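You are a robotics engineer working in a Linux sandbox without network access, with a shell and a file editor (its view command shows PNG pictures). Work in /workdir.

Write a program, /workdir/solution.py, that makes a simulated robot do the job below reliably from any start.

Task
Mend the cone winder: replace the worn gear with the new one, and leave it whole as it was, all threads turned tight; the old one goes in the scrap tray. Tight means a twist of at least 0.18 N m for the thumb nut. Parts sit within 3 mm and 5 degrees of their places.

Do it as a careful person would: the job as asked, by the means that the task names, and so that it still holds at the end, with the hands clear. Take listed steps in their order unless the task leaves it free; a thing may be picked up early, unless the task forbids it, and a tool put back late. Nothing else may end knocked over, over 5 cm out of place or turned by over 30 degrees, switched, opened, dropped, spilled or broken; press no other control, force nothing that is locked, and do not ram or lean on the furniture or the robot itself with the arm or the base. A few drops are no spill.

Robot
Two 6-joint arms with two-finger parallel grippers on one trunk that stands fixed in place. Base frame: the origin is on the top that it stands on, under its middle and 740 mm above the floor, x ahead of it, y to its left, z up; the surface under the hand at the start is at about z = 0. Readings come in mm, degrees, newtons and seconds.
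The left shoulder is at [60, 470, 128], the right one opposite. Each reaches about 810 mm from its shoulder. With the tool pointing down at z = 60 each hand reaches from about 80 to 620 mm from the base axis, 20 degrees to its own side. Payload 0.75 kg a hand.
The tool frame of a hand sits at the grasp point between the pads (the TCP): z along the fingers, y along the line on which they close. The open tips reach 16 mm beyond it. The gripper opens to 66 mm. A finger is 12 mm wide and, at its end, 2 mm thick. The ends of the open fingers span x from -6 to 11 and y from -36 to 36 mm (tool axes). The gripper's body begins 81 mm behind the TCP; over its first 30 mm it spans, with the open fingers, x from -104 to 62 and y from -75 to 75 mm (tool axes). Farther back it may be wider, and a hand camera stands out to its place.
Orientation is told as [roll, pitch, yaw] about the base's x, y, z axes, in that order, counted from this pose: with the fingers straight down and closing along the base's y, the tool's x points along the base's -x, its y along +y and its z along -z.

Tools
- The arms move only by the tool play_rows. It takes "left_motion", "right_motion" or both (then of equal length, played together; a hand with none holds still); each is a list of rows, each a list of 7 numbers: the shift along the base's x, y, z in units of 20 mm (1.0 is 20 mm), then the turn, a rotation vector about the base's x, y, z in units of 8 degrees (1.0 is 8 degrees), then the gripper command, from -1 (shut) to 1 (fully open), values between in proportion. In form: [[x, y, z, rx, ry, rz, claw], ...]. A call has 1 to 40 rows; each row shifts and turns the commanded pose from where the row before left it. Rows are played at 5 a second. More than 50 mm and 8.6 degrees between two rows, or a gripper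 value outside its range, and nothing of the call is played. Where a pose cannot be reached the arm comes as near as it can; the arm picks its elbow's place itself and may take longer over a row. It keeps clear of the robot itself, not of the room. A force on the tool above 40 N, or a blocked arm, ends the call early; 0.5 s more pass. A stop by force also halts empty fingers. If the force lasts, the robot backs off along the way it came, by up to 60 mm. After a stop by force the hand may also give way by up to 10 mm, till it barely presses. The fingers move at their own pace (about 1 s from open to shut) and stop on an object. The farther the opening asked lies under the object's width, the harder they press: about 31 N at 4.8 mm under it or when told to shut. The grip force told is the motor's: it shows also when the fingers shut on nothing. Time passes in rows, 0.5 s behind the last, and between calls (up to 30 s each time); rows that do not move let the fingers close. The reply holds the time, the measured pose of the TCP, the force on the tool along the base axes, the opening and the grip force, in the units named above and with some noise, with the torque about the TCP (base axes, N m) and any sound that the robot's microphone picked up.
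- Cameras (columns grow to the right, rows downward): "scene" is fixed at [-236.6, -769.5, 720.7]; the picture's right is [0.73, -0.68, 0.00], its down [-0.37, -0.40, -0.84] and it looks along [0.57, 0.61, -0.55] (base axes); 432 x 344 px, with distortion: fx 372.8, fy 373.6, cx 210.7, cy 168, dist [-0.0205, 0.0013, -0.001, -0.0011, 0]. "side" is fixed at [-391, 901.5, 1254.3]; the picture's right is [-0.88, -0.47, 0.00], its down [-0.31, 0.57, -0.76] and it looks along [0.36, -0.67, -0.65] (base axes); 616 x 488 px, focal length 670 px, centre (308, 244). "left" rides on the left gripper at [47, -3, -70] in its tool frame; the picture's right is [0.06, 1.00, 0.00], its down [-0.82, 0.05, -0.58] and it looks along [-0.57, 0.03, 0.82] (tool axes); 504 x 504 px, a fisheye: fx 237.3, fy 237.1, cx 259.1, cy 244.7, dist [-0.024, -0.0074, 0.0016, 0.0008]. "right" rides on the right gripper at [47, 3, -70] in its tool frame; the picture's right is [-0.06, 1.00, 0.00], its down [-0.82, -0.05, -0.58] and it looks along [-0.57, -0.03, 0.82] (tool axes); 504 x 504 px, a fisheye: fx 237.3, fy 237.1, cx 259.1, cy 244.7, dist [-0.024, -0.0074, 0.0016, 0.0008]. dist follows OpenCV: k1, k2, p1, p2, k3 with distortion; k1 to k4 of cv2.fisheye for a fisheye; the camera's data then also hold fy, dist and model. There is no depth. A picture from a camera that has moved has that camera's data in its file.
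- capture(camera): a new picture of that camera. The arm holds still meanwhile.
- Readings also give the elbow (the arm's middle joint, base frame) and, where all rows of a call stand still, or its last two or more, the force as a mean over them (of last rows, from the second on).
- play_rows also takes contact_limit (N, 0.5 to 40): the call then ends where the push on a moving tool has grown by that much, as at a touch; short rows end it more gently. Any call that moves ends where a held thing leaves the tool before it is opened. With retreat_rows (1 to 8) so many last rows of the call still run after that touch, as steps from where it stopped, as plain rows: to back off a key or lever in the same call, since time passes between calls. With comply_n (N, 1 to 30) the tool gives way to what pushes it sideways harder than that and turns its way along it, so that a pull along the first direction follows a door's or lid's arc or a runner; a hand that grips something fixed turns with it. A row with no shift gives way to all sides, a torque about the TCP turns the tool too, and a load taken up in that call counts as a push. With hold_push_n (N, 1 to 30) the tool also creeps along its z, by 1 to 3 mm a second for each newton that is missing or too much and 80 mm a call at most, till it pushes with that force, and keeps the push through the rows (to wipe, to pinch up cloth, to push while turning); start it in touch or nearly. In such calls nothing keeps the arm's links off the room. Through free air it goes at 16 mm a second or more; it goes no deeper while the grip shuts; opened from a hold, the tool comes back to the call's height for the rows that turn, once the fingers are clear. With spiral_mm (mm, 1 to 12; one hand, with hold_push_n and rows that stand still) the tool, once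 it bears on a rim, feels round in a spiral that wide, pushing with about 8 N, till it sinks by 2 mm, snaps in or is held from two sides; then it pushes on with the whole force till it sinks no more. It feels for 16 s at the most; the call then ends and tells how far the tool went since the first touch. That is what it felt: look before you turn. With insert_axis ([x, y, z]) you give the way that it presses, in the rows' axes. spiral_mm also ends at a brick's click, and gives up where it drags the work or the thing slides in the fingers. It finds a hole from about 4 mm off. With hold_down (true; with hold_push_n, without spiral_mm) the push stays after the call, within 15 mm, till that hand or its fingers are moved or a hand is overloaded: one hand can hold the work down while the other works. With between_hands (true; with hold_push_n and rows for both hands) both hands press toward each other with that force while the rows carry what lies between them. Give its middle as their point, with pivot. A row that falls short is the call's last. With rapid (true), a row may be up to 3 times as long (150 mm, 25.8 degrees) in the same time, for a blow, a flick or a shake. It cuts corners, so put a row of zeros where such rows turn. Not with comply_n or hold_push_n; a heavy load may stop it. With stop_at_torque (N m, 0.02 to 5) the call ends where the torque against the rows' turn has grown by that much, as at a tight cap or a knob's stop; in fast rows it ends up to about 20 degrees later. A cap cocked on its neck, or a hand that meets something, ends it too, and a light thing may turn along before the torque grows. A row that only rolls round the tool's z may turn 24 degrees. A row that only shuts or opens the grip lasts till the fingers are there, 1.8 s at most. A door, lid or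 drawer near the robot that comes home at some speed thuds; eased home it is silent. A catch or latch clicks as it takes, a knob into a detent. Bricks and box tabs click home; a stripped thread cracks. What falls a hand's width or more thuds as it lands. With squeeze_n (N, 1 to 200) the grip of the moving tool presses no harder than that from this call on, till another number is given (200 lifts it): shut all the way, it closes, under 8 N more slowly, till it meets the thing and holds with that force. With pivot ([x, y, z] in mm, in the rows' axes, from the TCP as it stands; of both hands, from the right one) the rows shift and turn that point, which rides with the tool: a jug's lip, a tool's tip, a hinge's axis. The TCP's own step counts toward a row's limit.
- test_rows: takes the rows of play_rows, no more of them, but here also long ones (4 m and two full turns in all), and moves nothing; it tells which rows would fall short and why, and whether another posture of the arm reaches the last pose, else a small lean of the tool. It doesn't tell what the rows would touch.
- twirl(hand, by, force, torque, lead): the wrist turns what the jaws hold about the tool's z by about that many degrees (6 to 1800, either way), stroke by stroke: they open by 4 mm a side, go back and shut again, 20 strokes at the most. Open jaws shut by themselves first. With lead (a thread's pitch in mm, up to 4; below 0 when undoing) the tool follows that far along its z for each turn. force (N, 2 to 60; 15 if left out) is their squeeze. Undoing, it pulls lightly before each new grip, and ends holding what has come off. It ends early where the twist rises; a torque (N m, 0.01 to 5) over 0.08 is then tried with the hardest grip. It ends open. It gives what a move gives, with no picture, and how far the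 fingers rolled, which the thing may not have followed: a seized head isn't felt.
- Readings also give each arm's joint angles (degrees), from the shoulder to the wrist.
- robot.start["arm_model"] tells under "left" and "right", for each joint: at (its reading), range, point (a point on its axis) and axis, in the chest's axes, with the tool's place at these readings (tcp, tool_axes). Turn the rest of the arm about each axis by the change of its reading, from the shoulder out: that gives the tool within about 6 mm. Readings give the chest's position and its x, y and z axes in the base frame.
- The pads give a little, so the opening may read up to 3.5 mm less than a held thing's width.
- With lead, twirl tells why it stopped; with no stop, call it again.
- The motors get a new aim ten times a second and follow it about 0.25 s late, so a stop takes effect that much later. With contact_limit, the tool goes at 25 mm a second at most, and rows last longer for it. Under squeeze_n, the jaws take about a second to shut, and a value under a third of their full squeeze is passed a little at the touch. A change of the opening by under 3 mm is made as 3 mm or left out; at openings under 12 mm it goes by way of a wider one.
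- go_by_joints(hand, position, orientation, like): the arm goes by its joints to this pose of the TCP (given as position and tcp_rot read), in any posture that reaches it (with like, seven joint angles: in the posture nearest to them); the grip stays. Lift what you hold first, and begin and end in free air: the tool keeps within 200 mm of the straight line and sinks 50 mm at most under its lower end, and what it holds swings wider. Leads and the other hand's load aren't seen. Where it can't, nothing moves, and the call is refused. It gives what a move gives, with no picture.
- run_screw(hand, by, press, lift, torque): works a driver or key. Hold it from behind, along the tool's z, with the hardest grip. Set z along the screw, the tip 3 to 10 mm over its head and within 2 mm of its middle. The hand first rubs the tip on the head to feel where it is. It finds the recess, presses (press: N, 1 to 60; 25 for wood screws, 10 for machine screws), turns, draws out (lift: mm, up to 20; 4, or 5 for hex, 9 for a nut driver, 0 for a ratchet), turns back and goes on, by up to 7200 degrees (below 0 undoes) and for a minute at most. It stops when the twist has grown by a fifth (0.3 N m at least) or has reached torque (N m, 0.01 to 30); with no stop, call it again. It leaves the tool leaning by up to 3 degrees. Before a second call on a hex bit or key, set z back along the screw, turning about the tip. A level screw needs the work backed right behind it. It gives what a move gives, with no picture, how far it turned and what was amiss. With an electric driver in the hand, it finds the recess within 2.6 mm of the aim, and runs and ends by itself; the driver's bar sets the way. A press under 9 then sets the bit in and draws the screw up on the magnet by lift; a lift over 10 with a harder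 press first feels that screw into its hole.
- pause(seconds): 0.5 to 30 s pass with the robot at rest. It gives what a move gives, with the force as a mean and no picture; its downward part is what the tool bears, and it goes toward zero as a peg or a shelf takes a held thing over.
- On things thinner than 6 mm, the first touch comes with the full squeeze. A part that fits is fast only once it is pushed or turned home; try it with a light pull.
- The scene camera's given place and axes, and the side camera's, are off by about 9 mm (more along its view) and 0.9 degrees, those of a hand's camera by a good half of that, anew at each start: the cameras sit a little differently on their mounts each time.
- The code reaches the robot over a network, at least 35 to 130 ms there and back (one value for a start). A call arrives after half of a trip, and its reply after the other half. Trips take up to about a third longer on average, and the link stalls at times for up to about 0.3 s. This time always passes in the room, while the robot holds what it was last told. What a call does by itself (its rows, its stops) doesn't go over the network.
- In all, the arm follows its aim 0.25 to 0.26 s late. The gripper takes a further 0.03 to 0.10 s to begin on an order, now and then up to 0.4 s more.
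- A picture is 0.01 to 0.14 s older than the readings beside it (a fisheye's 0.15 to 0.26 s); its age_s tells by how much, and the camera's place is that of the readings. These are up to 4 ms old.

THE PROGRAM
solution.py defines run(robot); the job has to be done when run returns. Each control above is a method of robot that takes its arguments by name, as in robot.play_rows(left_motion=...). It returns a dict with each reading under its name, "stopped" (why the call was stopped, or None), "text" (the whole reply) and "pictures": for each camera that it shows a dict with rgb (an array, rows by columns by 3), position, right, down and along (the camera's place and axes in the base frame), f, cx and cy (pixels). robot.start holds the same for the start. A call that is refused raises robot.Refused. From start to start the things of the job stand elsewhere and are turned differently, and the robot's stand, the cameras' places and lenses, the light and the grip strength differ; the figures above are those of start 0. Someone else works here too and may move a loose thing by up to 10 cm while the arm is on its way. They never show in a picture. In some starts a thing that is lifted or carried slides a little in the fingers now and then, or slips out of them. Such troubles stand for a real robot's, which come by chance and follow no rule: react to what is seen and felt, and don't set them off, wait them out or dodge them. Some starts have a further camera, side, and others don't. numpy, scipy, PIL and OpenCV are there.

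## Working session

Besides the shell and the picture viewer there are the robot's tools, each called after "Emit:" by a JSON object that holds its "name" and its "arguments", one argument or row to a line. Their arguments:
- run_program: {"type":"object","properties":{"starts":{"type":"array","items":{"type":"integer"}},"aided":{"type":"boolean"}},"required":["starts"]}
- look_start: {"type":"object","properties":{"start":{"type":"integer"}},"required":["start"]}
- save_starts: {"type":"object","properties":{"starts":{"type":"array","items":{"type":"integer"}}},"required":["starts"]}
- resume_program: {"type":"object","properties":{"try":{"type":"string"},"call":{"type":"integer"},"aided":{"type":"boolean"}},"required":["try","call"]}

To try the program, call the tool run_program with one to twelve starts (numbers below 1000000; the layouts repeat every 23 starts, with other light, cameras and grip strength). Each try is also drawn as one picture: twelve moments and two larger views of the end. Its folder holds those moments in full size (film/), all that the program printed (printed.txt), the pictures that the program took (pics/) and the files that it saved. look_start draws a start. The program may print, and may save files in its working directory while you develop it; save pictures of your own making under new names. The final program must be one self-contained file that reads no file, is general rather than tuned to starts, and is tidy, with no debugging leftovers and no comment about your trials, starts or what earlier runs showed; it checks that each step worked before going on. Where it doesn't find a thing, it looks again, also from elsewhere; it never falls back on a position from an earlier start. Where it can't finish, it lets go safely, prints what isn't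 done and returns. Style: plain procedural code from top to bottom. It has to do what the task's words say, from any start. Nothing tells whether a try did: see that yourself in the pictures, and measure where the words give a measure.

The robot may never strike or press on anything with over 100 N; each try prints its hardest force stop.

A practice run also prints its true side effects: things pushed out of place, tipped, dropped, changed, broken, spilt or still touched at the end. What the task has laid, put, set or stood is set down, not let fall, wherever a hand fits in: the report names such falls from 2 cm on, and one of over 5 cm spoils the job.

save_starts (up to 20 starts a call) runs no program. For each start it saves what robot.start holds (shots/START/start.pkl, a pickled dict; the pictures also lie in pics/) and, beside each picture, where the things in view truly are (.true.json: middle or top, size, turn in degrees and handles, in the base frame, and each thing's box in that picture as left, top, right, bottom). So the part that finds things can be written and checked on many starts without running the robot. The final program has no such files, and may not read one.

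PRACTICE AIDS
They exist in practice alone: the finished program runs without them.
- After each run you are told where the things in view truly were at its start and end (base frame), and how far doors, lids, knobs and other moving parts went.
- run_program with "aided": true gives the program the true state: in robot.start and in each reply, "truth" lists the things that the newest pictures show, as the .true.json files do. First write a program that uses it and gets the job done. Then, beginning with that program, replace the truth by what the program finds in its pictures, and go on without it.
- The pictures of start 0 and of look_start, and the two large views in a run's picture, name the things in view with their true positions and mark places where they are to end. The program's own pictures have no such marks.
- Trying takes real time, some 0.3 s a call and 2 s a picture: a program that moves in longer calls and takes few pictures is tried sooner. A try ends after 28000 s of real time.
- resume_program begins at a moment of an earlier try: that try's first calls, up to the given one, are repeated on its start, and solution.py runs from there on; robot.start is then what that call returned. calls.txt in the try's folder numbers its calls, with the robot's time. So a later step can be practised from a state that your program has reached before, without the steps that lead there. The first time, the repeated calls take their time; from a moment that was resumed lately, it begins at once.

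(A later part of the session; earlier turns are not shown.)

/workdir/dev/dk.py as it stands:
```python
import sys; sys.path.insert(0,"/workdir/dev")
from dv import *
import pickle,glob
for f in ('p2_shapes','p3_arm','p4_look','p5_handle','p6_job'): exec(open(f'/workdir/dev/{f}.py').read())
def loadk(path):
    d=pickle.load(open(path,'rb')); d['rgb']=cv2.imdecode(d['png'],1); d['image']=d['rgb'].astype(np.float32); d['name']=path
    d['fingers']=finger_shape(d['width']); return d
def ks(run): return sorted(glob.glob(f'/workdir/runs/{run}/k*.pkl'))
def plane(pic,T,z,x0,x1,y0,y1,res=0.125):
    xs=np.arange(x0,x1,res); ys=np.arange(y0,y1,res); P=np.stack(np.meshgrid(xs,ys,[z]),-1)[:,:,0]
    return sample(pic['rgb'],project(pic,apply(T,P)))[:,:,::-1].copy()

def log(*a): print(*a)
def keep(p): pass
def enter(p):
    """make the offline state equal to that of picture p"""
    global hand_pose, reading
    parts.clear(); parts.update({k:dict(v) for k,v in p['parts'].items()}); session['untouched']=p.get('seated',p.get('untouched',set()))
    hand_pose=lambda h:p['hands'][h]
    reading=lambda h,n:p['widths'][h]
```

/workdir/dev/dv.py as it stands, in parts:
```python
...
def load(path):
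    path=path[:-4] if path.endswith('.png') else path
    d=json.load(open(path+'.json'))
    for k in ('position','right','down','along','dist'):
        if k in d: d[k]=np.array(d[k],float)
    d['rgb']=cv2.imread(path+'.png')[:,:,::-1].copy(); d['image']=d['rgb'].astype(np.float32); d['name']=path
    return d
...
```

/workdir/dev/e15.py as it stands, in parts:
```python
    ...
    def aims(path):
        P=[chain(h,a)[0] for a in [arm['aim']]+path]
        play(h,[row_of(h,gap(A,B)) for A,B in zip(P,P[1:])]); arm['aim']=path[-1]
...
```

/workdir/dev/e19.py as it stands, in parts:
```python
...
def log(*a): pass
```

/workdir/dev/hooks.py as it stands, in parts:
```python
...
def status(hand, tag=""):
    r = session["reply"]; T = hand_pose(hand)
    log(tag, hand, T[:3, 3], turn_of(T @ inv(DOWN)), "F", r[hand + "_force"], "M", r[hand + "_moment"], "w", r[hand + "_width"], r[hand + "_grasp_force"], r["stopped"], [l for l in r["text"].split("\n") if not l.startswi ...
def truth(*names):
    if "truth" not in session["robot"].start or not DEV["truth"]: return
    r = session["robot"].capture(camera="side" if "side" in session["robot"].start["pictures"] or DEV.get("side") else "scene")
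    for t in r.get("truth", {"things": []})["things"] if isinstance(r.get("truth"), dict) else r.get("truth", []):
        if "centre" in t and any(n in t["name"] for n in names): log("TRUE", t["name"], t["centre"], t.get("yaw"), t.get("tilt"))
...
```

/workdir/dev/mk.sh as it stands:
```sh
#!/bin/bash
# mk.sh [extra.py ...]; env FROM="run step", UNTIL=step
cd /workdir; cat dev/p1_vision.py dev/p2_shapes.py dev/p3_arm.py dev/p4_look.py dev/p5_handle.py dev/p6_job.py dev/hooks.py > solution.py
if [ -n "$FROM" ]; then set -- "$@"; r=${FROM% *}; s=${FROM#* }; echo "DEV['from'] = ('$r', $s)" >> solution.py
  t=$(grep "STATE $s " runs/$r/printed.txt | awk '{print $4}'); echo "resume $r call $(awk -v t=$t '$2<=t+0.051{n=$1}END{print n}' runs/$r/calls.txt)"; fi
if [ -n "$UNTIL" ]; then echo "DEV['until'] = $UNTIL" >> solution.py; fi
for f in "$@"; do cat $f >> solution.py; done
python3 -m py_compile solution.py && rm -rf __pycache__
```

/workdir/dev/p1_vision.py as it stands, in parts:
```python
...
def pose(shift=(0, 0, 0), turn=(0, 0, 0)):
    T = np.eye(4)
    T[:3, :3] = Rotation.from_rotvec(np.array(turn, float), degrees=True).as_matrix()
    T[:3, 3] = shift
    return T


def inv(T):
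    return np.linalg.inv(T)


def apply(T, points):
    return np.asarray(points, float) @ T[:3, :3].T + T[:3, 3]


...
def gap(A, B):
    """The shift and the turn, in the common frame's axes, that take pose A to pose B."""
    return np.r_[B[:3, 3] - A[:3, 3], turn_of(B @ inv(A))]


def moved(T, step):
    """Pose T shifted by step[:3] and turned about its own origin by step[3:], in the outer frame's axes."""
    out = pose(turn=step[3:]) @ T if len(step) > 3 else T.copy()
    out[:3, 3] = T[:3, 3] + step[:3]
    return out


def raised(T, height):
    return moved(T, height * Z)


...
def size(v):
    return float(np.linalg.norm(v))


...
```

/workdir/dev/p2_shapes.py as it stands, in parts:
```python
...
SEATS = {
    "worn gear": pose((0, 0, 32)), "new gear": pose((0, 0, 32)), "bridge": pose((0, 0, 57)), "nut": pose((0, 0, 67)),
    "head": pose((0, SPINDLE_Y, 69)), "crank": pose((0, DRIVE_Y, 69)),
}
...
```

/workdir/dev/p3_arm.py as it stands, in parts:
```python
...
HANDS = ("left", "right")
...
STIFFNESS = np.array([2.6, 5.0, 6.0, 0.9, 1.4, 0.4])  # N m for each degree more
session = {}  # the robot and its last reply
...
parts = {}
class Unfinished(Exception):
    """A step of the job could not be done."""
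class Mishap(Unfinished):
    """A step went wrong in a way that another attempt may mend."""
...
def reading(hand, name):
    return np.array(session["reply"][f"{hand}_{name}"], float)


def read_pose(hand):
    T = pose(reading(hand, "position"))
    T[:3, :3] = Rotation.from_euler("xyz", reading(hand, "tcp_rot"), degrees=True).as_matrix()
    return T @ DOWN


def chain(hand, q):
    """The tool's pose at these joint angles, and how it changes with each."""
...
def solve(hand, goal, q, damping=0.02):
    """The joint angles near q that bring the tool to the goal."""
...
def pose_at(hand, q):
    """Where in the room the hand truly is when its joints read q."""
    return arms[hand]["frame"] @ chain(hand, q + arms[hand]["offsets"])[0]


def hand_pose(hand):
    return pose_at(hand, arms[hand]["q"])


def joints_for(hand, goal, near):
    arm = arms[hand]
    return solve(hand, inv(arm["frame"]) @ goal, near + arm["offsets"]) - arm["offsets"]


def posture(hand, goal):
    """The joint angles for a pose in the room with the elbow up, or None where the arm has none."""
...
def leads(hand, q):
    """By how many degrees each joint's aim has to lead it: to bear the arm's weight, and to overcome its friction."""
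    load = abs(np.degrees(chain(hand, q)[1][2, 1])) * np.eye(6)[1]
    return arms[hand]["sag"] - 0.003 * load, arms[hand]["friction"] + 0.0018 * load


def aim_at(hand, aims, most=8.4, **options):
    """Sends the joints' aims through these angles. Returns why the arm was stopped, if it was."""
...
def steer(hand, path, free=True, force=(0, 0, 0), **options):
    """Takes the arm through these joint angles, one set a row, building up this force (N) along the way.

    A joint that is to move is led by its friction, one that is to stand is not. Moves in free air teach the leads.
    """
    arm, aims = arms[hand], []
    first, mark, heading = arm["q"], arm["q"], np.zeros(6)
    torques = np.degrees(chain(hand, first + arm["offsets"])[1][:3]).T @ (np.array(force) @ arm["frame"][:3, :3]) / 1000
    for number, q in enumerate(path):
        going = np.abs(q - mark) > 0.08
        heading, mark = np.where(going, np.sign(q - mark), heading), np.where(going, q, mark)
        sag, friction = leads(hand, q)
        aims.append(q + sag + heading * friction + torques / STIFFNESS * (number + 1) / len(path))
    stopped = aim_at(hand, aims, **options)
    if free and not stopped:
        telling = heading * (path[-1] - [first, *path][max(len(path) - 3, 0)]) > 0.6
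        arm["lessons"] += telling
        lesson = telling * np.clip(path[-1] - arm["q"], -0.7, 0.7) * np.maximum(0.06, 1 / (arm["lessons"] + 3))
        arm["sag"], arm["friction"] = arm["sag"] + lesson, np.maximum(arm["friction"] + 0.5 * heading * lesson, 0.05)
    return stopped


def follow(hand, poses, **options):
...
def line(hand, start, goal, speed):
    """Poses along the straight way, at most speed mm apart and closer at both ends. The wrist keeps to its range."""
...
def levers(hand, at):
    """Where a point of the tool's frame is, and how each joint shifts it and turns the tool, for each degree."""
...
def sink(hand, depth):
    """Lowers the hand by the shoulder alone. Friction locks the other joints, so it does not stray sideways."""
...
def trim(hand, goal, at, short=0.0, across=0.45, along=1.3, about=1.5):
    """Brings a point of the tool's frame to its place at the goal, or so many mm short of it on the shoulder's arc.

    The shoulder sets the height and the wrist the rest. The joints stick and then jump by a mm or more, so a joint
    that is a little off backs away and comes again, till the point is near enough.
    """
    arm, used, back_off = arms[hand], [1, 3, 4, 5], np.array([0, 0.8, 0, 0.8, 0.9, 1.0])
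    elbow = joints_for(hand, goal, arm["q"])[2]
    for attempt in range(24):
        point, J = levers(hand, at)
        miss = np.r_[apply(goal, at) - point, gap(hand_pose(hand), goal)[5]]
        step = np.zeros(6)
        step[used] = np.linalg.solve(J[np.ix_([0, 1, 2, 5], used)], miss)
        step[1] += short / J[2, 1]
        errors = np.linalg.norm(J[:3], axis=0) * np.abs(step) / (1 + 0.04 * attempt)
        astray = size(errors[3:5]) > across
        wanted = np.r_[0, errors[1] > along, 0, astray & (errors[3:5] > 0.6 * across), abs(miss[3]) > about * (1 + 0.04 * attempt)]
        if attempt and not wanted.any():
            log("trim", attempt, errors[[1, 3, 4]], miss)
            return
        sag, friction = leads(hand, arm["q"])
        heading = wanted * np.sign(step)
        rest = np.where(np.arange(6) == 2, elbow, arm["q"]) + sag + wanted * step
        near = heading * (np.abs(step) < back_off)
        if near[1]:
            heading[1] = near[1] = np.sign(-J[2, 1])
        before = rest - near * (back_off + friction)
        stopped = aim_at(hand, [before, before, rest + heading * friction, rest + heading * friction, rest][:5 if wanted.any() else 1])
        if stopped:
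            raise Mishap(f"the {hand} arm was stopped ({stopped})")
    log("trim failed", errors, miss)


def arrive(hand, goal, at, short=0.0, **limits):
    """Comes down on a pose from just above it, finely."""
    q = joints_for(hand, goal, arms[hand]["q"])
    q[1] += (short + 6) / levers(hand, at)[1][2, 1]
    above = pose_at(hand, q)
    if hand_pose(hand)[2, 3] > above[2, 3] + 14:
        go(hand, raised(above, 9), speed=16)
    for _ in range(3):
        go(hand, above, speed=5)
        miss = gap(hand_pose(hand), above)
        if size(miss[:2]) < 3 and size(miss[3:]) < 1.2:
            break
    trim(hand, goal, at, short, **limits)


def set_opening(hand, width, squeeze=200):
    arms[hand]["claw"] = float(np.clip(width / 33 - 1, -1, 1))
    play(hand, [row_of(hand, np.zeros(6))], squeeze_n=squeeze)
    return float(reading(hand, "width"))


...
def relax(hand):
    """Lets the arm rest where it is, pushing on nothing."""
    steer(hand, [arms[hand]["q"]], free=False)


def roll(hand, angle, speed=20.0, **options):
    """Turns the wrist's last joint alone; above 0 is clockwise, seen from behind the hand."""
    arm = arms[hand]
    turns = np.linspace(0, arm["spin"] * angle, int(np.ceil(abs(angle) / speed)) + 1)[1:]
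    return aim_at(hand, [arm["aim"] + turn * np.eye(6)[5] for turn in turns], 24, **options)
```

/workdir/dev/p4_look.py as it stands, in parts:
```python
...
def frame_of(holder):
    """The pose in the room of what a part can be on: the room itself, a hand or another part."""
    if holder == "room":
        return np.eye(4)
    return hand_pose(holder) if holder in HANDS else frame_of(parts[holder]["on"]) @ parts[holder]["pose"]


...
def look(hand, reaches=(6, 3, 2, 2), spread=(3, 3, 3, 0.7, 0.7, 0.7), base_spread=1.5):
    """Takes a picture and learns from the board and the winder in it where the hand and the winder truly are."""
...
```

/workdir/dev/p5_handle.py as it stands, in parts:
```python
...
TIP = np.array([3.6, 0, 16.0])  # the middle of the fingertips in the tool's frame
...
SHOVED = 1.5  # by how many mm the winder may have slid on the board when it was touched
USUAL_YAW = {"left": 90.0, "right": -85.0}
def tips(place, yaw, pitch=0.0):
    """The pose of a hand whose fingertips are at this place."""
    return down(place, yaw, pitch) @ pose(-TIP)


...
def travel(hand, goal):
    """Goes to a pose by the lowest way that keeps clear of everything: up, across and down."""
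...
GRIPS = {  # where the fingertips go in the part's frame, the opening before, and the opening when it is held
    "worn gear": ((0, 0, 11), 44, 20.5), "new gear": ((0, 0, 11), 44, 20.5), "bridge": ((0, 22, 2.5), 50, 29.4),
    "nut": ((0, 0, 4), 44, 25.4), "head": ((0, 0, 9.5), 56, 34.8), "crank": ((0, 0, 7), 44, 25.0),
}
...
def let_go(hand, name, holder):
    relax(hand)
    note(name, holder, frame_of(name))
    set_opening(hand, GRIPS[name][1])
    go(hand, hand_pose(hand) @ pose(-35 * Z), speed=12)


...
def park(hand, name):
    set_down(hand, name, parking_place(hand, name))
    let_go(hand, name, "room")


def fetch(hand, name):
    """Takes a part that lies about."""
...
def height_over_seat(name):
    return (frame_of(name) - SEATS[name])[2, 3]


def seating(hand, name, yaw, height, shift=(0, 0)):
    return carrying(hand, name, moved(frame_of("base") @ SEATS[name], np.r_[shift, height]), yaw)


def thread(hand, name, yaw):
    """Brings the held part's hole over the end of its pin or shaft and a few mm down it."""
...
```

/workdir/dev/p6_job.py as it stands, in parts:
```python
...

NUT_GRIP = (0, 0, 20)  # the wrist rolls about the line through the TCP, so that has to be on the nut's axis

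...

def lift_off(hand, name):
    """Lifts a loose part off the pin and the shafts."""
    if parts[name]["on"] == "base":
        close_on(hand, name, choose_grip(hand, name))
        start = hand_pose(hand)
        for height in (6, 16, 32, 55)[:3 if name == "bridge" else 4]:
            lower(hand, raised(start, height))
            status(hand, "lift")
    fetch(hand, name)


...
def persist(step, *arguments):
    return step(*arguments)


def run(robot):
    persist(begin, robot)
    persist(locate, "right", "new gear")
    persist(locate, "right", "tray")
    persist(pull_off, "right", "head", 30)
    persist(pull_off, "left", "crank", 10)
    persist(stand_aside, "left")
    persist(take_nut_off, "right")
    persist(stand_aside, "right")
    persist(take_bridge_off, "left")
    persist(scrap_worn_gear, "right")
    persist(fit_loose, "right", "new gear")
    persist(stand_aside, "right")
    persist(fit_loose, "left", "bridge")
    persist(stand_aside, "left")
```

```bash
cd /workdir; cat > /tmp/t3.py <<'EOF'
import pickle,sys,numpy as np
np.set_printoptions(precision=2,suppress=True,linewidth=200)
T,arms=pickle.load(open(f'/workdir/runs/{sys.argv[1]}/trace.pkl','rb')); h=sys.argv[2]; a,b=int(sys.argv[3]),int(sys.argv[4])
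for i,t in list(enumerate(T))[a:b]:
    if h+'_motion' in t['args']:
        nxt=T[i+1]['aim'][h] if i+1<len(T) else t['aim'][h]
        print(i,len(t['args'][h+'_motion']),'dq',t['q'][h]-T[i-1]['q'][h],'daim',nxt-t['aim'][h],'lead',nxt-t['q'][h],t['reply'][h+'_force'])
EOF
python3 /tmp/t3.py 034_start2 right 490 521
```

```text
490 5 dq [-0.12  0.01  0.07  0.43  0.19 -0.04] daim [-0.19  0.02  0.    0.49  0.1  -0.1 ] lead [ 0.33 -1.31 -0.94 -0.04  1.02  0.35] [0.1, 0.5, 0.2]
491 5 dq [-0.05  0.05 -0.16  0.36  0.08  0.03] daim [-0.12  0.01  0.    0.24 -0.07 -0.04] lead [ 0.26 -1.36 -0.79 -0.15  0.87  0.28] [-0.3, 1.6, -0.3]
492 4 dq [-0.02  0.93  0.09 -0.03  0.01  0.06] daim [0.   2.07 0.   0.   0.   0.  ] lead [ 0.28 -0.22 -0.88 -0.12  0.87  0.23] [0.5, -0.9, 1.4]
493 25 dq [-13.89 -16.56  17.48  -4.5   -0.7  -97.4 ] daim [-13.84 -18.48  17.82  -4.74  -0.63 -97.38] lead [ 0.33 -2.14 -0.54 -0.37  0.94  0.24] [3.1, 3.8, 0.7]
494 26 dq [ 17.34  17.99 -23.99  -0.39   5.58  99.94] daim [ 17.41  19.88 -25.04  -0.01   5.85 100.2 ] lead [ 0.4  -0.25 -1.59  0.01  1.21  0.51] [-2.0, -4.8, -3.0]
495 4 dq [-0.04 -1.15  3.77  0.45 -3.63 -0.54] daim [-0.16 -3.46  4.97  0.34 -4.52 -0.54] lead [ 0.28 -2.55 -0.39 -0.1   0.32  0.51] [2.0, 5.7, 1.3]
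496 5 dq [-0.15  0.08  0.65 -0.13 -0.68 -0.05] daim [-0.05  1.79 -0.54 -0.06  0.25 -0.19] lead [ 0.38 -0.84 -1.58 -0.02  1.25  0.37] [0.4, 2.2, 2.0]
497 5 dq [-0.06  0.06 -0.07  0.38 -0.46  0.03] daim [-0.15 -0.5   0.    0.32 -0.76 -0.05] lead [ 0.29 -1.4  -1.51 -0.08  0.95  0.29] [-1.1, -2.2, -2.1]
498 5 dq [-0.01 -0.    0.02  0.27 -0.1  -0.02] daim [-0.06  0.05  0.    0.12  0.09  0.03] lead [ 0.24 -1.34 -1.53 -0.23  1.14  0.34] [-0.6, -0.1, -1.5]
499 5 dq [-0.   -0.04  0.07 -0.23  0.18  0.  ] daim [-0.01 -0.    0.    0.02 -0.03 -0.02] lead [ 0.23 -1.31 -1.61  0.02  0.93  0.31] [-0.2, -0.7, -1.2]
500 5 dq [-0.01 -0.05 -0.01  0.14  0.01 -0.01] daim [-0.   -0.04  0.   -0.07 -0.09  0.  ] lead [ 0.24 -1.3  -1.6  -0.18  0.83  0.33] [0.1, -0.1, 0.3]
501 5 dq [-0.01  0.07 -0.29  0.05  0.14 -0.01] daim [-0.01 -0.05  0.    0.14  0.01 -0.01] lead [ 0.24 -1.41 -1.31 -0.09  0.71  0.33] [-0.3, -2.7, -1.7]
502 5 dq [-0.08  0.5  -0.41  0.11  0.54  0.01] daim [-0.01  0.29  0.    0.05  0.34 -0.01] lead [ 0.31 -1.63 -0.9  -0.15  0.51  0.31] [-0.6, -2.6, -1.9]
503 5 dq [-0.02  0.12 -0.17 -0.02  0.5  -0.02] daim [-0.08  0.28  0.    0.11  0.47  0.01] lead [ 0.25 -1.47 -0.73 -0.02  0.48  0.34] [-0.1, 1.0, -0.1]
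504 5 dq [-0.01 -0.09  0.18  0.01 -0.31 -0.01] daim [-0.02  0.12  0.   -0.02  0.2  -0.02] lead [ 0.24 -1.25 -0.91 -0.05  0.99  0.33] [-0.4, 0.3, -0.1]
505 5 dq [-0.11  0.05 -0.08  0.14 -0.01 -0.11] daim [-0.01 -0.09  0.    0.01 -0.21 -0.01] lead [ 0.34 -1.4  -0.83 -0.18  0.79  0.43] [0.7, 1.7, 0.8]
506 5 dq [-0.01 -0.04  0.02  0.13  0.2  -0.01] daim [-0.11  0.05  0.    0.3   0.09 -0.11] lead [ 0.23 -1.3  -0.85  0.    0.69  0.33] [-0.5, -1.4, -1.4]
507 5 dq [-0.05  0.05  0.26  0.1  -0.48  0.04] daim [-0.01 -0.04  0.   -0.04 -0.03 -0.01] lead [ 0.28 -1.39 -1.11 -0.14  1.14  0.28] [0.0, 0.8, -0.7]
508 5 dq [-0.1  -0.09  0.19  0.1  -0.28 -0.01] daim [-0.05  0.04  0.    0.1  -0.3   0.04] lead [ 0.33 -1.26 -1.3  -0.14  1.12  0.33] [-0.6, -0.5, -0.6]
509 5 dq [ 0.02 -0.13  0.01  0.18 -0.01  0.01] daim [-0.1  -0.35  0.    0.28 -0.22 -0.01] lead [ 0.21 -1.48 -1.31 -0.04  0.91  0.3 ] [0.6, -0.3, -0.7]
510 5 dq [-0.12  0.03 -0.07  0.06 -0.26 -0.03] daim [ 0.02  0.14  0.    0.   -0.01  0.01] lead [ 0.35 -1.37 -1.24 -0.1   1.16  0.34] [0.4, 1.8, -0.3]
511 5 dq [-0.04  0.01  0.04  0.16  0.5  -0.04] daim [-0.12  0.02  0.    0.21  0.09 -0.03] lead [ 0.27 -1.35 -1.28 -0.05  0.75  0.36] [-1.3, -2.2, -2.2]
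512 5 dq [-0.12  0.   -0.04 -0.04 -0.1  -0.02] daim [-0.04  0.01  0.    0.01 -0.05 -0.04] lead [ 0.35 -1.34 -1.25 -0.    0.8   0.34] [-1.9, -1.1, -1.5]
513 5 dq [-0.25 -0.04  0.08  0.59 -0.04 -0.28] daim [-0.12 -0.    0.    0.32  0.05 -0.02] lead [ 0.48 -1.3  -1.32 -0.27  0.9   0.6 ] [1.1, 1.3, 0.1]
514 5 dq [-0.03  0.01 -0.07  0.27 -0.02 -0.04] daim [-0.25 -0.04  0.    0.53 -0.08 -0.28] lead [ 0.26 -1.36 -1.25 -0.01  0.84  0.36] [0.2, 0.8, 0.1]
515 5 dq [-0.07 -0.04  0.22  0.07 -0.72  0.  ] daim [-0.03  0.01  0.   -0.03  0.08 -0.04] lead [ 0.3  -1.31 -1.47 -0.11  1.64  0.31] [1.8, 3.1, 0.3]
516 5 dq [-0.15  0.07  0.    0.39  0.27 -0.07] daim [-0.07 -0.04  0.    0.25 -0.25  0.  ] lead [ 0.38 -1.42 -1.47 -0.25  1.13  0.39] [1.1, 4.7, 2.1]
517 5 dq [-0.14  0.03 -0.04  0.05 -0.07 -0.14] daim [-0.15  0.07  0.    0.21  0.01 -0.07] lead [ 0.37 -1.37 -1.44 -0.09  1.2   0.46] [-0.1, -0.9, -1.4]
518 5 dq [-0.09 -0.07  0.12  0.68  0.02 -0.44] daim [-0.14  0.02  0.    0.39  0.05 -0.14] lead [ 0.32 -1.27 -1.56 -0.38  1.24  0.76] [0.3, 0.4, -0.9]
519 5 dq [-0.1  -0.02 -0.46  0.22  0.5  -0.09] daim [-0.09 -0.07  0.    0.2  -0.13 -0.44] lead [ 0.33 -1.33 -1.1  -0.41  0.61  0.4 ] [-0.7, -2.8, -2.3]
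520 4 dq [ 0.02  1.17  0.   -0.41 -0.26  0.01] daim [0. 2. 0. 0. 0. 0.] lead [ 0.31 -0.5  -1.1   0.    0.87  0.39] [-2.3, -3.3, -0.6]
```

```bash
cd /workdir; cat > /tmp/s4.py <<'EOF'
import sys; sys.path.insert(0,'/workdir/dev')
from dk import *
r=sys.argv[1]; h=sys.argv[2]; n=int(sys.argv[3])
T,A=pickle.load(open(f'/workdir/runs/{r}/trace.pkl','rb')); arms.update(A)
D=[]
for i in range(1,len(T)-1):
    t=T[i]; m=t['args'].get(h+'_motion')
    if m is None: continue
    aim=T[i+1]['aim'][h]; q=t['q'][h]; J=chain(h,q)[1]
    tau=-(np.degrees(J[:3]).T@np.array(t['reply'][h+'_force'])/1000+J[3:].T@np.array(t['reply'][h+'_moment']))
    lever=abs(np.degrees(J[2,1]))
    E=aim-q-tau/STIFFNESS+0.003*lever*np.eye(6)[1]
    D.append(np.r_[i,len(m),J@E,E])
D=np.array(D)
for k in range(0,len(D),n): print(int(D[k,0]),D[k:k+n,1].sum(),D[k:k+n,2:8].mean(0),D[k:k+n,2:8].std(0)[:3],D[k:k+n,8:].mean(0))
EOF
python3 /tmp/s4.py 034_start2 right 20; python3 /tmp/s4.py 030_start2 right 20
```

```text
224 144.0 [ 0.25  1.87 -0.08  0.18 -0.07 -0.08] [1.11 1.11 4.1 ] [ 0.07  0.24 -0.34  0.01 -0.09  0.14]
244 131.0 [ 0.05  2.34  2.32  0.44 -0.09 -0.02] [0.9  0.96 2.79] [ 0.06  0.11 -0.61  0.08  0.05  0.08]
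264 106.0 [ 0.31  1.36  0.9   0.06 -0.07 -0.04] [1.05 1.04 3.6 ] [ 0.04  0.24 -0.54 -0.04  0.23  0.08]
284 121.0 [-0.7   2.15  2.21  0.3  -0.1   0.01] [1.17 1.3  4.99] [ 0.17  0.13 -0.63  0.04  0.18  0.16]
304 135.0 [-0.21  2.34  2.7   0.26 -0.17 -0.03] [1.36 0.77 3.34] [ 0.16  0.18 -0.79 -0.03  0.29  0.2 ]
324 103.0 [-0.41  1.82  2.49  0.25 -0.11 -0.07] [1.39 1.49 3.57] [ 0.13  0.14 -0.71  0.01  0.3   0.21]
344 100.0 [-0.22  2.14  3.06  0.21 -0.19 -0.01] [1.45 1.28 3.58] [ 0.18  0.2  -0.9  -0.09  0.43  0.2 ]
364 107.0 [ 0.31  1.53  3.69  0.19 -0.18 -0.07] [0.92 1.24 3.4 ] [ 0.08  0.12 -0.9  -0.09  0.52  0.17]
384 100.0 [-0.16  1.7   4.19  0.12 -0.14 -0.02] [1.03 1.46 1.24] [ 0.14  0.19 -1.08 -0.09  0.73  0.17]
404 135.0 [-0.48  1.71  3.97  0.15 -0.16 -0.06] [1.21 0.83 3.39] [ 0.18  0.13 -0.98 -0.08  0.64  0.24]
424 98.0 [-1.33  1.58  3.52  0.05 -0.17 -0.06] [1.3  0.74 3.43] [ 0.29  0.12 -0.86 -0.14  0.63  0.37]
444 100.0 [-0.85  1.39  4.27  0.03 -0.14 -0.05] [1.03 0.95 1.37] [ 0.22  0.13 -1.01 -0.12  0.79  0.32]
464 135.0 [-1.78  2.17  4.36  0.12 -0.13 -0.03] [1.34 1.06 3.01] [ 0.35  0.1  -1.01 -0.06  0.72  0.42]
484 139.0 [-1.59  1.62  4.68  0.04 -0.11 -0.01] [1.12 1.14 3.71] [ 0.31  0.08 -1.04 -0.08  0.85  0.35]
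504 84.0 [-1.62  2.    5.34  0.08 -0.14 -0.06] [1.3  1.2  2.63] [ 0.33  0.12 -1.21 -0.11  0.93  0.43]
138 190.0 [ 2.47  3.96  2.   -0.13  0.52 -9.39] [ 9.8  12.28  8.4 ] [-0.4   1.02 -1.88  0.65  0.83  9.05]
158 203.0 [-5.46  1.1   1.88  0.32 -1.51  9.58] [22.24  2.29  8.6 ] [ 0.73 -0.26  0.01 -0.3   0.32 -8.96]
178 167.0 [ 0.18  1.27  0.79  0.17 -0.08  0.04] [1.77 1.75 9.22] [ 0.05  0.19 -0.45  0.    0.08 -0.  ]
198 203.0 [ 0.53  0.82  1.94  0.28 -0.12 -0.07] [2.02 1.36 8.73] [-0.01  0.07 -0.5   0.02  0.1   0.1 ]
218 269.0 [ 2.57  9.16  3.64  1.03 -0.06 -8.27] [ 8.37 37.    8.16] [ 0.35  1.14 -1.73  0.21 -0.3   8.6 ]
238 197.0 [ 5.54 -3.12  1.04  1.37  0.44 -8.92] [15.93 16.61  8.34] [-1.12 -0.81  1.06  0.86 -1.34  7.81]
258 159.0 [ 2.91  0.41  2.81  0.31 -0.34 -0.29] [1.95 1.55 9.29] [-0.22  0.15 -0.74 -0.1   0.14  0.09]
```

```bash
cd /workdir; cat > /tmp/s5.py <<'EOF'
import sys; sys.path.insert(0,'/workdir/dev')
from dk import *
T,A=pickle.load(open(f'/workdir/runs/034_start2/trace.pkl','rb'))
for h in HANDS:
    R=np.array([r[:6] for t in T for r in t['args'].get(h+'_motion',[])]); print(h,len(R))
    S=np.r_[20,20,20,8,8,8]
    for d in (2,3,4): print('round',d,-((R.round(d)-R)*S).sum(0))
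    for th in (0.02,0.05,0.1,0.2): print('dead comp',th,((R*S)*(abs(R*S)<th)).sum(0),'dead row',((R*S)*(np.linalg.norm(R[:,:3]*20,axis=1)<th)[:,None]).sum(0)[:3])
    print('second order',np.cross(np.radians(R[:,3:]*8),R[:,:3]*20).sum(0)/2)
    big=np.linalg.norm(R[:,:3]*20,axis=1); print('big',(R[big>25]*S).sum(0), 'rolls',(R[abs(R[:,5]*8)>2]*S).sum(0))
EOF
python3 /tmp/s5.py; python3 /tmp/s4.py 034_start2 left 30
```

```text
left 1317
round 2 [ 7.44 -3.58  5.8  -5.86 -1.61 -0.27]
round 3 [-0.18 -0.38  0.42  0.06  0.01 -0.12]
round 4 [-0.02 -0.   -0.02  0.02 -0.    0.  ]
dead comp 0.02 [ 0.01  0.    0.   -0.82 -0.01 -0.15] dead row [0. 0. 0.]
dead comp 0.05 [-0.03 -0.23  2.7  -2.47  0.96 -0.11] dead row [0. 0. 0.]
dead comp 0.1 [ 3.09 -0.37  3.14  2.35  4.59  0.42] dead row [0. 0. 0.]
dead comp 0.2 [ 2.2  -0.56 -1.74  4.08 -6.67 -0.65] dead row [0. 0. 0.]
second order [76.05 33.84 15.35]
big [  17.09   16.66 -382.91   54.61   24.92   -4.99] rolls [-22.64 247.64 349.03   1.84 -13.11 -13.73]
right 1764
round 2 [ 8.69  2.03  7.71  3.62 -1.33 -0.79]
round 3 [-0.19  0.13  0.27 -0.09 -0.07  0.01]
round 4 [-0.02 -0.02 -0.02  0.    0.   -0.  ]
dead comp 0.02 [-0.03  0.02  0.16  0.3  -0.06 -1.18] dead row [0. 0. 0.]
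dead comp 0.05 [ 0.15 -0.15  4.11  5.    3.91 -0.59] dead row [0. 0. 0.]
dead comp 0.1 [ 2.43 -0.41  4.32  0.63 11.48  0.79] dead row [0. 0. 0.]
dead comp 0.2 [  2.32  -1.54 -11.05  -8.27 -12.08  -2.48] dead row [0.02 0.06 0.1 ]
second order [ 75.03 -33.29  29.51]
big [   5.45   13.27 -122.08  -15.76    6.78    0.06] rolls [  -6.14 -163.57  367.06   -2.19  -43.65   12.22]
2 186.0 [ 0.08 -1.11 -0.39 -0.06  0.01  0.04] [1.82 1.34 5.39] [ 0.02  0.21 -0.26  0.04 -0.01  0.06]
32 183.0 [-0.   -1.13  0.29  0.03 -0.01 -0.  ] [1.02 1.05 5.42] [ 0.06  0.24 -0.42  0.01  0.19  0.05]
62 201.0 [ 0.12 -2.06  0.68 -0.07  0.04  0.  ] [1.47 1.19 4.44] [ 0.04  0.37 -0.69  0.09  0.27  0.04]
92 157.0 [ 0.07 -2.15  1.77 -0.08  0.08  0.  ] [1.29 1.35 3.3 ] [ 0.04  0.38 -0.92  0.11  0.49  0.03]
122 180.0 [-0.4  -1.98  3.27 -0.1   0.12 -0.08] [1.49 1.22 3.15] [ 0.08  0.34 -1.16  0.15  0.78 -0.  ]
152 165.0 [-0.2  -2.24  3.91 -0.23  0.03 -0.02] [1.25 0.88 3.15] [ 0.09  0.26 -1.14  0.12  0.68  0.05]
182 164.0 [-0.77 -2.16  4.82  0.    0.16 -0.06] [1.   1.04 2.95] [ 0.14  0.35 -1.44  0.15  1.16  0.08]
212 81.0 [-1.27 -1.29  3.52  0.05  0.25 -0.02] [1.07 0.8  2.45] [ 0.13  0.2  -1.01  0.22  0.95  0.1 ]
```

```bash
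cd /workdir; python3 - <<'EOF'
p='/workdir/dev/p3_arm.py'; s=open(p).read()
a=s.index('    arm, used, back_off = arms[hand], [1, 3, 4, 5]'); b=s.index('def arrive(')
s=s[:a]+'''    arm, used, back_off = arms[hand], [1, 3, 4, 5], np.array([0, 0.8, 0, 0.8, 0.9, 1.0])
    planned, idle = joints_for(hand, goal, arm["q"]), back_off == 0
    for attempt in range(24):
        point, J = levers(hand, at)
        miss = np.r_[apply(goal, at) - point, gap(hand_pose(hand), goal)[5]]
        step = np.zeros(6)
        step[used] = np.linalg.solve(J[np.ix_([0, 1, 2, 5], used)], miss)
        step[1] += short / J[2, 1]
        errors = np.linalg.norm(J[:3], axis=0) * np.abs(step) / (1 + 0.04 * attempt)
        astray = size(errors[3:5]) > across
        wanted = np.r_[0, errors[1] > along, 0, astray & (errors[3:5] > 0.6 * across), abs(miss[3]) > about * (1 + 0.04 * attempt)]
        if attempt and not wanted.any():
            log("trim", attempt, errors[[1, 3, 4]], miss)
            return
        target, heading = np.where(idle, planned, arm["q"] + wanted * step), wanted * np.sign(step)
        near = heading * (np.abs(step) < back_off)
        if near[1]:
            heading[1] = near[1] = np.sign(-J[2, 1])
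        sag, friction = leads(hand, target)
        before, there = target + sag - near * (back_off + friction), target + sag + heading * friction
        stopped = aim_at(hand, [before, before, there, there] * int(wanted.any()) + [target + sag])
        if stopped:
            raise Mishap(f"the {hand} arm was stopped ({stopped})")
        arm["sag"] += (0.15 * wanted + 0.08 * idle) * np.clip(target - arm["q"], -0.5, 0.5)
    log("trim failed", errors, miss)


'''+s[b:]
s=s.replace("np.maximum(0.06, 1 / (arm","np.maximum(0.1, 1 / (arm").replace('arm["friction"] + 0.5 * heading * lesson','arm["friction"] + 0.3 * heading * lesson')
open(p,'w').write(s)
EOF
dev/mk.sh dev/e19.py
```

```text
(no output)
```

Emit:
{"name": "run_program", "arguments": {
  "starts": [2]
}}

```text
start 2: the program ran to its end; ended at 425 s after 208 calls; force stops 0; side effects: none; picture: runs/035_start2/film.png
truly, at the start (base frame, mm): drive gear middle [255.0, 82.0, 58.0], turned -90.0 degrees; spindle gear middle [255.0, -40.0, 58.0], turned -90.0 degrees; new gear middle [234.0, -227.0, 23.0], turned 104.0 degrees; bridge plate middle [255.0, 30.0, 62.0], turned -90.0 degrees; thumb nut middle [255.0, 10.0, 75.0], turned -90.0 degrees; winding head middle [255.0, -40.0, 104.0], turned -90.0 degrees; winder crank middle [255.0, 99.0, 96.0], turned -90.0 degrees; worn gear middle [255.0, 10.0, 44.0], turned -84.0 degrees; scrap tray top [270.0, -340.0, 15.0], turned -90.0 degrees; scrap tray middle [270.0, -340.0, 22.0], turned -90.0 degrees; cone winder base middle [255.0, 30.0, 44.0], turned -90.0 degrees; cone winder project board middle [320.0, -70.0, 6.0], turned -90.0 degrees; cone winder leaflet middle [584.0, -412.0, 133.0], turned -90.0 degrees; blue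 t-shirt middle [422.0, 421.0, 34.0], its own corners (two of the hem, then the upper outer ends) [[422.0, 352.0, 2.0], [422.0, 409.0, 1.0], [516.0, 450.0, 1.0], [340.0, 362.0, 5.0]], the middle of its top edge [427.0, 512.0, 2.0], 21% lying open
truly, at the end (base frame, mm): drive gear middle [255.0, 82.0, 58.0], turned -90.0 degrees; spindle gear middle [255.0, -40.0, 58.0], turned -90.0 degrees; new gear middle [234.0, -227.0, 23.0], turned 104.0 degrees; bridge plate middle [255.0, 30.0, 62.0], turned -90.0 degrees; thumb nut middle [255.0, 10.0, 75.0], turned -90.0 degrees; winding head middle [255.0, -40.0, 104.0], turned -90.0 degrees; winder crank middle [255.0, 99.0, 96.0], turned -90.0 degrees; worn gear middle [255.0, 10.0, 44.0], turned -84.0 degrees; scrap tray top [270.0, -340.0, 15.0], turned -90.0 degrees; scrap tray middle [270.0, -340.0, 22.0], turned -90.0 degrees; cone winder project board middle [320.0, -70.0, 6.0], turned -90.0 degrees; cone winder base middle [255.0, 30.0, 44.0], turned -90.0 degrees; blue t-shirt middle [422.0, 421.0, 34.0], its own corners (two of the hem, then the upper outer ends) [[422.0, 352.0, 2.0], [422.0, 409.0, 1.0], [516.0, 450.0, 1.0], [340.0, 362.0, 5.0]], the middle of its top edge [427.0, 512.0, 2.0], 21% lying open; cone winder leaflet middle [584.0, -412.0, 133.0], turned -90.0 degrees; ribbon reel middle [640.0, 315.0, 11.0], turned -20.0 degrees
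2.7   0.1  -0.2  -0.  ] sunk [ 0.67 -0.35] -6.2
left go [-2.06  0.1   2.6 ] calls 3 at [-0.34  0.6   3.4  -0.6   0.   -0.1 ] sunk [ 0.04 -1.07] -6.7
left go [-0.1   0.82  1.2 ] calls 10 at [ 0.3  -0.02  3.1  -0.2  -0.2   0.1 ] sunk [0.14 0.17] -6.2
left go [-0.64 -0.51  1.8 ] calls 2 at [-0.26  0.51  2.1  -0.2  -0.2  -0.2 ] sunk [ 0.29 -0.43] -4.7
left go [ 0.31 -0.5   3.3 ] calls 3 at [-0.21  0.6   2.8  -0.2  -0.4   0.  ] sunk [-0.3   0.42] -3.9
left go [-0.72  0.09  1.5 ] calls 2 at [-0.38  0.11  2.5  -0.3  -0.1   0.  ] sunk [-0.15 -0.31] -4.7
left go [0.44 0.05 3.7 ] calls 4 at [ 0.16  0.45  3.   -0.2  -0.1   0.1 ] sunk [0.37 0.19] -4.1
left go [-0.11  0.28  2.1 ] calls 6 at [ 0.31  0.22  2.2  -0.4  -0.    0.1 ] sunk [ 0.76 -1.19] -5.9
left go [0.89 0.72 1.9 ] calls 2 at [-0.19  0.48  4.1  -0.5  -0.5  -0.2 ] sunk [-0.32  0.6 ] -5.2
left go [ 0.5  -1.25  1.3 ] calls 3 at [-0.1   0.45  2.3  -0.1  -0.1   0.4 ] sunk [ 0.33 -1.39] -6.4
[ 0.07  0.05 -0.71 -0.1   0.35  0.08] [0.17 0.34 0.56 0.15 0.29 0.25]
right go [ 0.76 -0.38  0.4 ] calls 7 at [-0.16 -0.02  1.5   0.21 -0.08 -0.2 ] sunk [0.35 0.21] -5.0
right go [-1.79 -0.12  1.4 ] calls 9 at [-0.61 -0.58  3.6   0.03 -0.3  -0.2 ] sunk [ 0.96 -0.35] -4.5
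right go [-0.6  -0.75  0.7 ] calls 3 at [-0.5  -0.55  3.1   0.44 -0.46 -0.  ] sunk [-0.64  1.02] -4.6
right go [ 0.21 -0.27  1.7 ] calls 7 at [-0.01  0.07  3.1   0.43 -0.36 -0.2 ] sunk [0.4  0.45] -3.9
right go [-3.15 -0.3   0.5 ] calls 2 at [-0.15 -0.4   1.9   0.31 -0.07 -0.2 ] sunk [-0.58 -0.13] -6.7
right go [ 1.13 -0.31  0.4 ] calls 5 at [-0.23 -0.89  4.    0.64 -0.45 -0.3 ] sunk [ 0.11 -0.48] -3.8
right go [-0.57 -0.21  1.7 ] calls 9 at [ 0.17 -0.39  2.4   0.03 -0.4  -0.6 ] sunk [ 0.49 -0.52] -6.3
right go [-0.93  1.67  0.8 ] calls 3 at [ 0.13 -0.77  3.7   0.41 -0.07 -0.1 ] sunk [0.15 0.84] -3.8
right go [-0.21 -0.62  0.9 ] calls 2 at [-0.19 -0.08  2.2   0.32 -0.17 -0.  ] sunk [0.76 0.73] -6.2
right go [-0.4  -0.14  1.1 ] calls 5 at [-0.1   0.24  2.    0.32 -0.27 -0.1 ] sunk [0.56 1.1 ] -4.6
right go [-0.4   0.56  0.7 ] calls 2 at [-0.4  -0.56  4.    0.61 -0.05 -0.1 ] sunk [0.4 0.1] -4.4
right go [-0.77  0.13  2.2 ] calls 2 at [-0.33 -0.63  1.8   0.31 -0.07 -0.1 ] sunk [-0.4  -0.95] -6.6
right go [-0.82 -0.45 -0.6 ] calls 2 at [ 0.02 -0.45  3.1   0.32 -0.17 -0.  ] sunk [0.27 0.58] -3.5
right go [-1.72  0.29  0.9 ] calls 8 at [ 0.02 -0.49  3.4   0.14 -0.49  0.1 ] sunk [-0.06  0.66] -5.0
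[-0.04  0.15 -0.69  0.1   0.3  -0.16] [0.19 0.3  0.53 0.15 0.31 0.3 ]
```

```bash
cd /workdir; python3 - <<'EOF'
p='/workdir/dev/p3_arm.py'; s=open(p).read()
s+='''

def twist(hand, angle, centre, **options):
    """Like roll, but about a line through this point of the tool's frame, which the wrist keeps in its place."""
    arm, (point, J), aims = arms[hand], levers(hand, centre), []
    for turn in np.linspace(0, arm["spin"] * angle, int(np.ceil(abs(angle) / 8.25)) + 1)[1:]:
        step = turn * np.eye(6)[5]
        step[3:5] = np.linalg.solve(J[:2, 3:5], (point - apply(pose_at(hand, arm["q"] + step), centre))[:2])
        aims.append(arm["aim"] + step)
    return aim_at(hand, aims, **options)
'''
open(p,'w').write(s)

p='/workdir/dev/p6_job.py'; s=open(p).read()
a=s.index('NUT_GRIP = '); b=s.index('def lift_off(')
s=s[:a]+'''STROKE = 330  # degrees by which the wrist turns the nut at a time
PITCH = 1.25  # mm by which the nut rises in a turn
LOOSE = 7.0  # how high over its seat the nut leaves the thread


def nut_yaw(hand, wrist):
    """The yaw of a hand over the nut whose last joint is at this angle, counted clockwise."""
    usual = posture(hand, frame_of("base") @ SEATS["nut"] @ tips(GRIPS["nut"][0], USUAL_YAW[hand]))
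    return USUAL_YAW[hand] + arms[hand]["spin"] * usual[5] - wrist


def grip_seated_nut(hand, wrist, squeeze=200):
    """Shuts the open fingers on the nut on its pin, with the wrist at this angle."""
    yaw = nut_yaw(hand, wrist)

    def goal():
        return frame_of("base") @ pose(parts["nut"]["pose"][:3, 3]) @ tips(GRIPS["nut"][0], yaw)

    set_opening(hand, GRIPS["nut"][1])
    near = size(apply(hand_pose(hand), TIP) - apply(goal(), TIP)) < 8
    if near:
        roll(hand, wrist - arms[hand]["spin"] * arms[hand]["q"][5])
    else:
        travel(hand, raised(goal(), 25))
    session["drift"] = SHOVED
    look(hand)
    (trim if near else arrive)(hand, goal(), TIP, across=0.9, along=1.8, about=5)
    relax(hand)
    if abs(set_opening(hand, 0, squeeze) - GRIPS["nut"][2]) > 2.5:
        raise Mishap("the fingers missed the nut")
    status(hand, "shut")


def follows_a_pull(hand):
    """Whether what the hand holds comes along when it is pulled lightly."""
    relax(hand)
    start = hand_pose(hand)
    sink(hand, -6)
    status(hand, "pull")
    relax(hand)
    return hand_pose(hand)[2, 3] > start[2, 3] + 3.5


def take_nut_off(hand):
    """Undoes the nut stroke by stroke till it follows a light pull, and stands it on the board."""
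    session["untouched"].discard("nut")
    for _ in range(12):
        if parts["nut"]["on"] != "base":
            break
        grip_seated_nut(hand, STROKE / 2)
        stopped = twist(hand, -STROKE, TIP)
        status(hand, "twisted"); truth("nut")
        if stopped:
            raise Mishap(f"the nut did not turn ({stopped})")
        parts["nut"]["pose"] = raised(SEATS["nut"], min(height_over_seat("nut") + PITCH * STROKE / 360, LOOSE))
        relax(hand)
        held = inv(hand_pose(hand)) @ frame_of("nut")
        if height_over_seat("nut") > LOOSE - 2 and follows_a_pull(hand):
            parts["nut"] = {"on": hand, "pose": moved(held, -held[1, 3] * Y)}
            session["drift"] = SHOVED
    else:
        raise Unfinished("the nut does not come off")
    fetch(hand, "nut")
    park(hand, "nut")


def twisting(hand):
    """The twist in N m that the wrist puts clockwise on what the hand holds, with the joint's friction."""
    return -reading(hand, "moment") @ read_pose(hand)[:3, 2]


def start_nut(hand):
    """Sets the nut on its pin and gives it the first turn."""
    fetch(hand, "nut")
    thread(hand, "nut", nut_yaw(hand, -STROKE / 2))
    relax(hand)
    sink(hand, 2)
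    stopped = twist(hand, STROKE, apply(parts["nut"]["pose"], GRIPS["nut"][0]), stop_at_torque=0.25)
    status(hand, "twisted"); truth("nut")
    if stopped or follows_a_pull(hand):
        raise Mishap("the nut did not take the thread")
    parts["nut"] = {"on": "base", "pose": raised(SEATS["nut"], LOOSE - PITCH * STROKE / 360)}


def put_nut_on(hand):
    """Runs the nut down with a light grip, then turns it tight in small steps with the hardest."""
    if parts["nut"]["on"] != "base":
        start_nut(hand)
    for _ in range(12):
        grip_seated_nut(hand, -STROKE / 2, 18)
        stopped = twist(hand, STROKE, TIP, stop_at_torque=0.12)
        status(hand, "twisted"); truth("nut")
        parts["nut"]["pose"] = raised(SEATS["nut"], max(height_over_seat("nut") - PITCH * STROKE / 360, 0))
        relax(hand)
        if stopped:
            break
    grip_seated_nut(hand, 0)
    follow(hand, [hand_pose(hand)] * 2, free=False, force=(0, 0, -6))
    for _ in range(25):
        roll(hand, 2)
        log("tighten", twisting(hand), arms[hand]["aim"][5] - arms[hand]["q"][5], arms[hand]["q"][5])
        if twisting(hand) > 0.4:
            break
    truth("nut", "base")
    session["drift"] = SHOVED
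    let_go(hand, "nut", "base")
    parts["nut"]["pose"] = SEATS["nut"]


def press_on(hand, name):
    """Presses the head or the crank onto its shaft."""
    fetch(hand, name)
    thread(hand, name, USUAL_YAW[hand])
    for force in (5, 10, 15, 20, 25, 30):
        follow(hand, line(hand, hand_pose(hand), seating(hand, name, USUAL_YAW[hand], 0), 3), free=False, force=-force * Z)
        status(hand, f"press {force} {height_over_seat(name):.1f}"); truth(name)
        if "click" in session["reply"]["text"]:
            break
    session["drift"] = SHOVED
    let_go(hand, name, "base")
    parts[name]["pose"] = SEATS[name]


'''+s[b:]
s=s.replace('''    persist(stand_aside, "left")

''','''    persist(stand_aside, "left")
''')
s=s.rstrip()+'''
    persist(put_nut_on, "right")
    persist(press_on, "right", "head")
    persist(stand_aside, "right")
    persist(press_on, "left", "crank")
    persist(stand_aside, "left")
'''
open(p,'w').write(s)
EOF
tail -25 dev/p6_job.py; dev/mk.sh
```

```text
def persist(step, *arguments):
    return step(*arguments)


def run(robot):
    persist(begin, robot)
    persist(locate, "right", "new gear")
    persist(locate, "right", "tray")
    persist(pull_off, "right", "head", 30)
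    persist(pull_off, "left", "crank", 10)
    persist(stand_aside, "left")
    persist(take_nut_off, "right")
    persist(stand_aside, "right")
    persist(take_bridge_off, "left")
    persist(scrap_worn_gear, "right")
    persist(fit_loose, "right", "new gear")
    persist(stand_aside, "right")
    persist(fit_loose, "left", "bridge")
    persist(stand_aside, "left")
    persist(put_nut_on, "right")
    persist(press_on, "right", "head")
    persist(stand_aside, "right")
    persist(press_on, "left", "crank")
    persist(stand_aside, "left")
```

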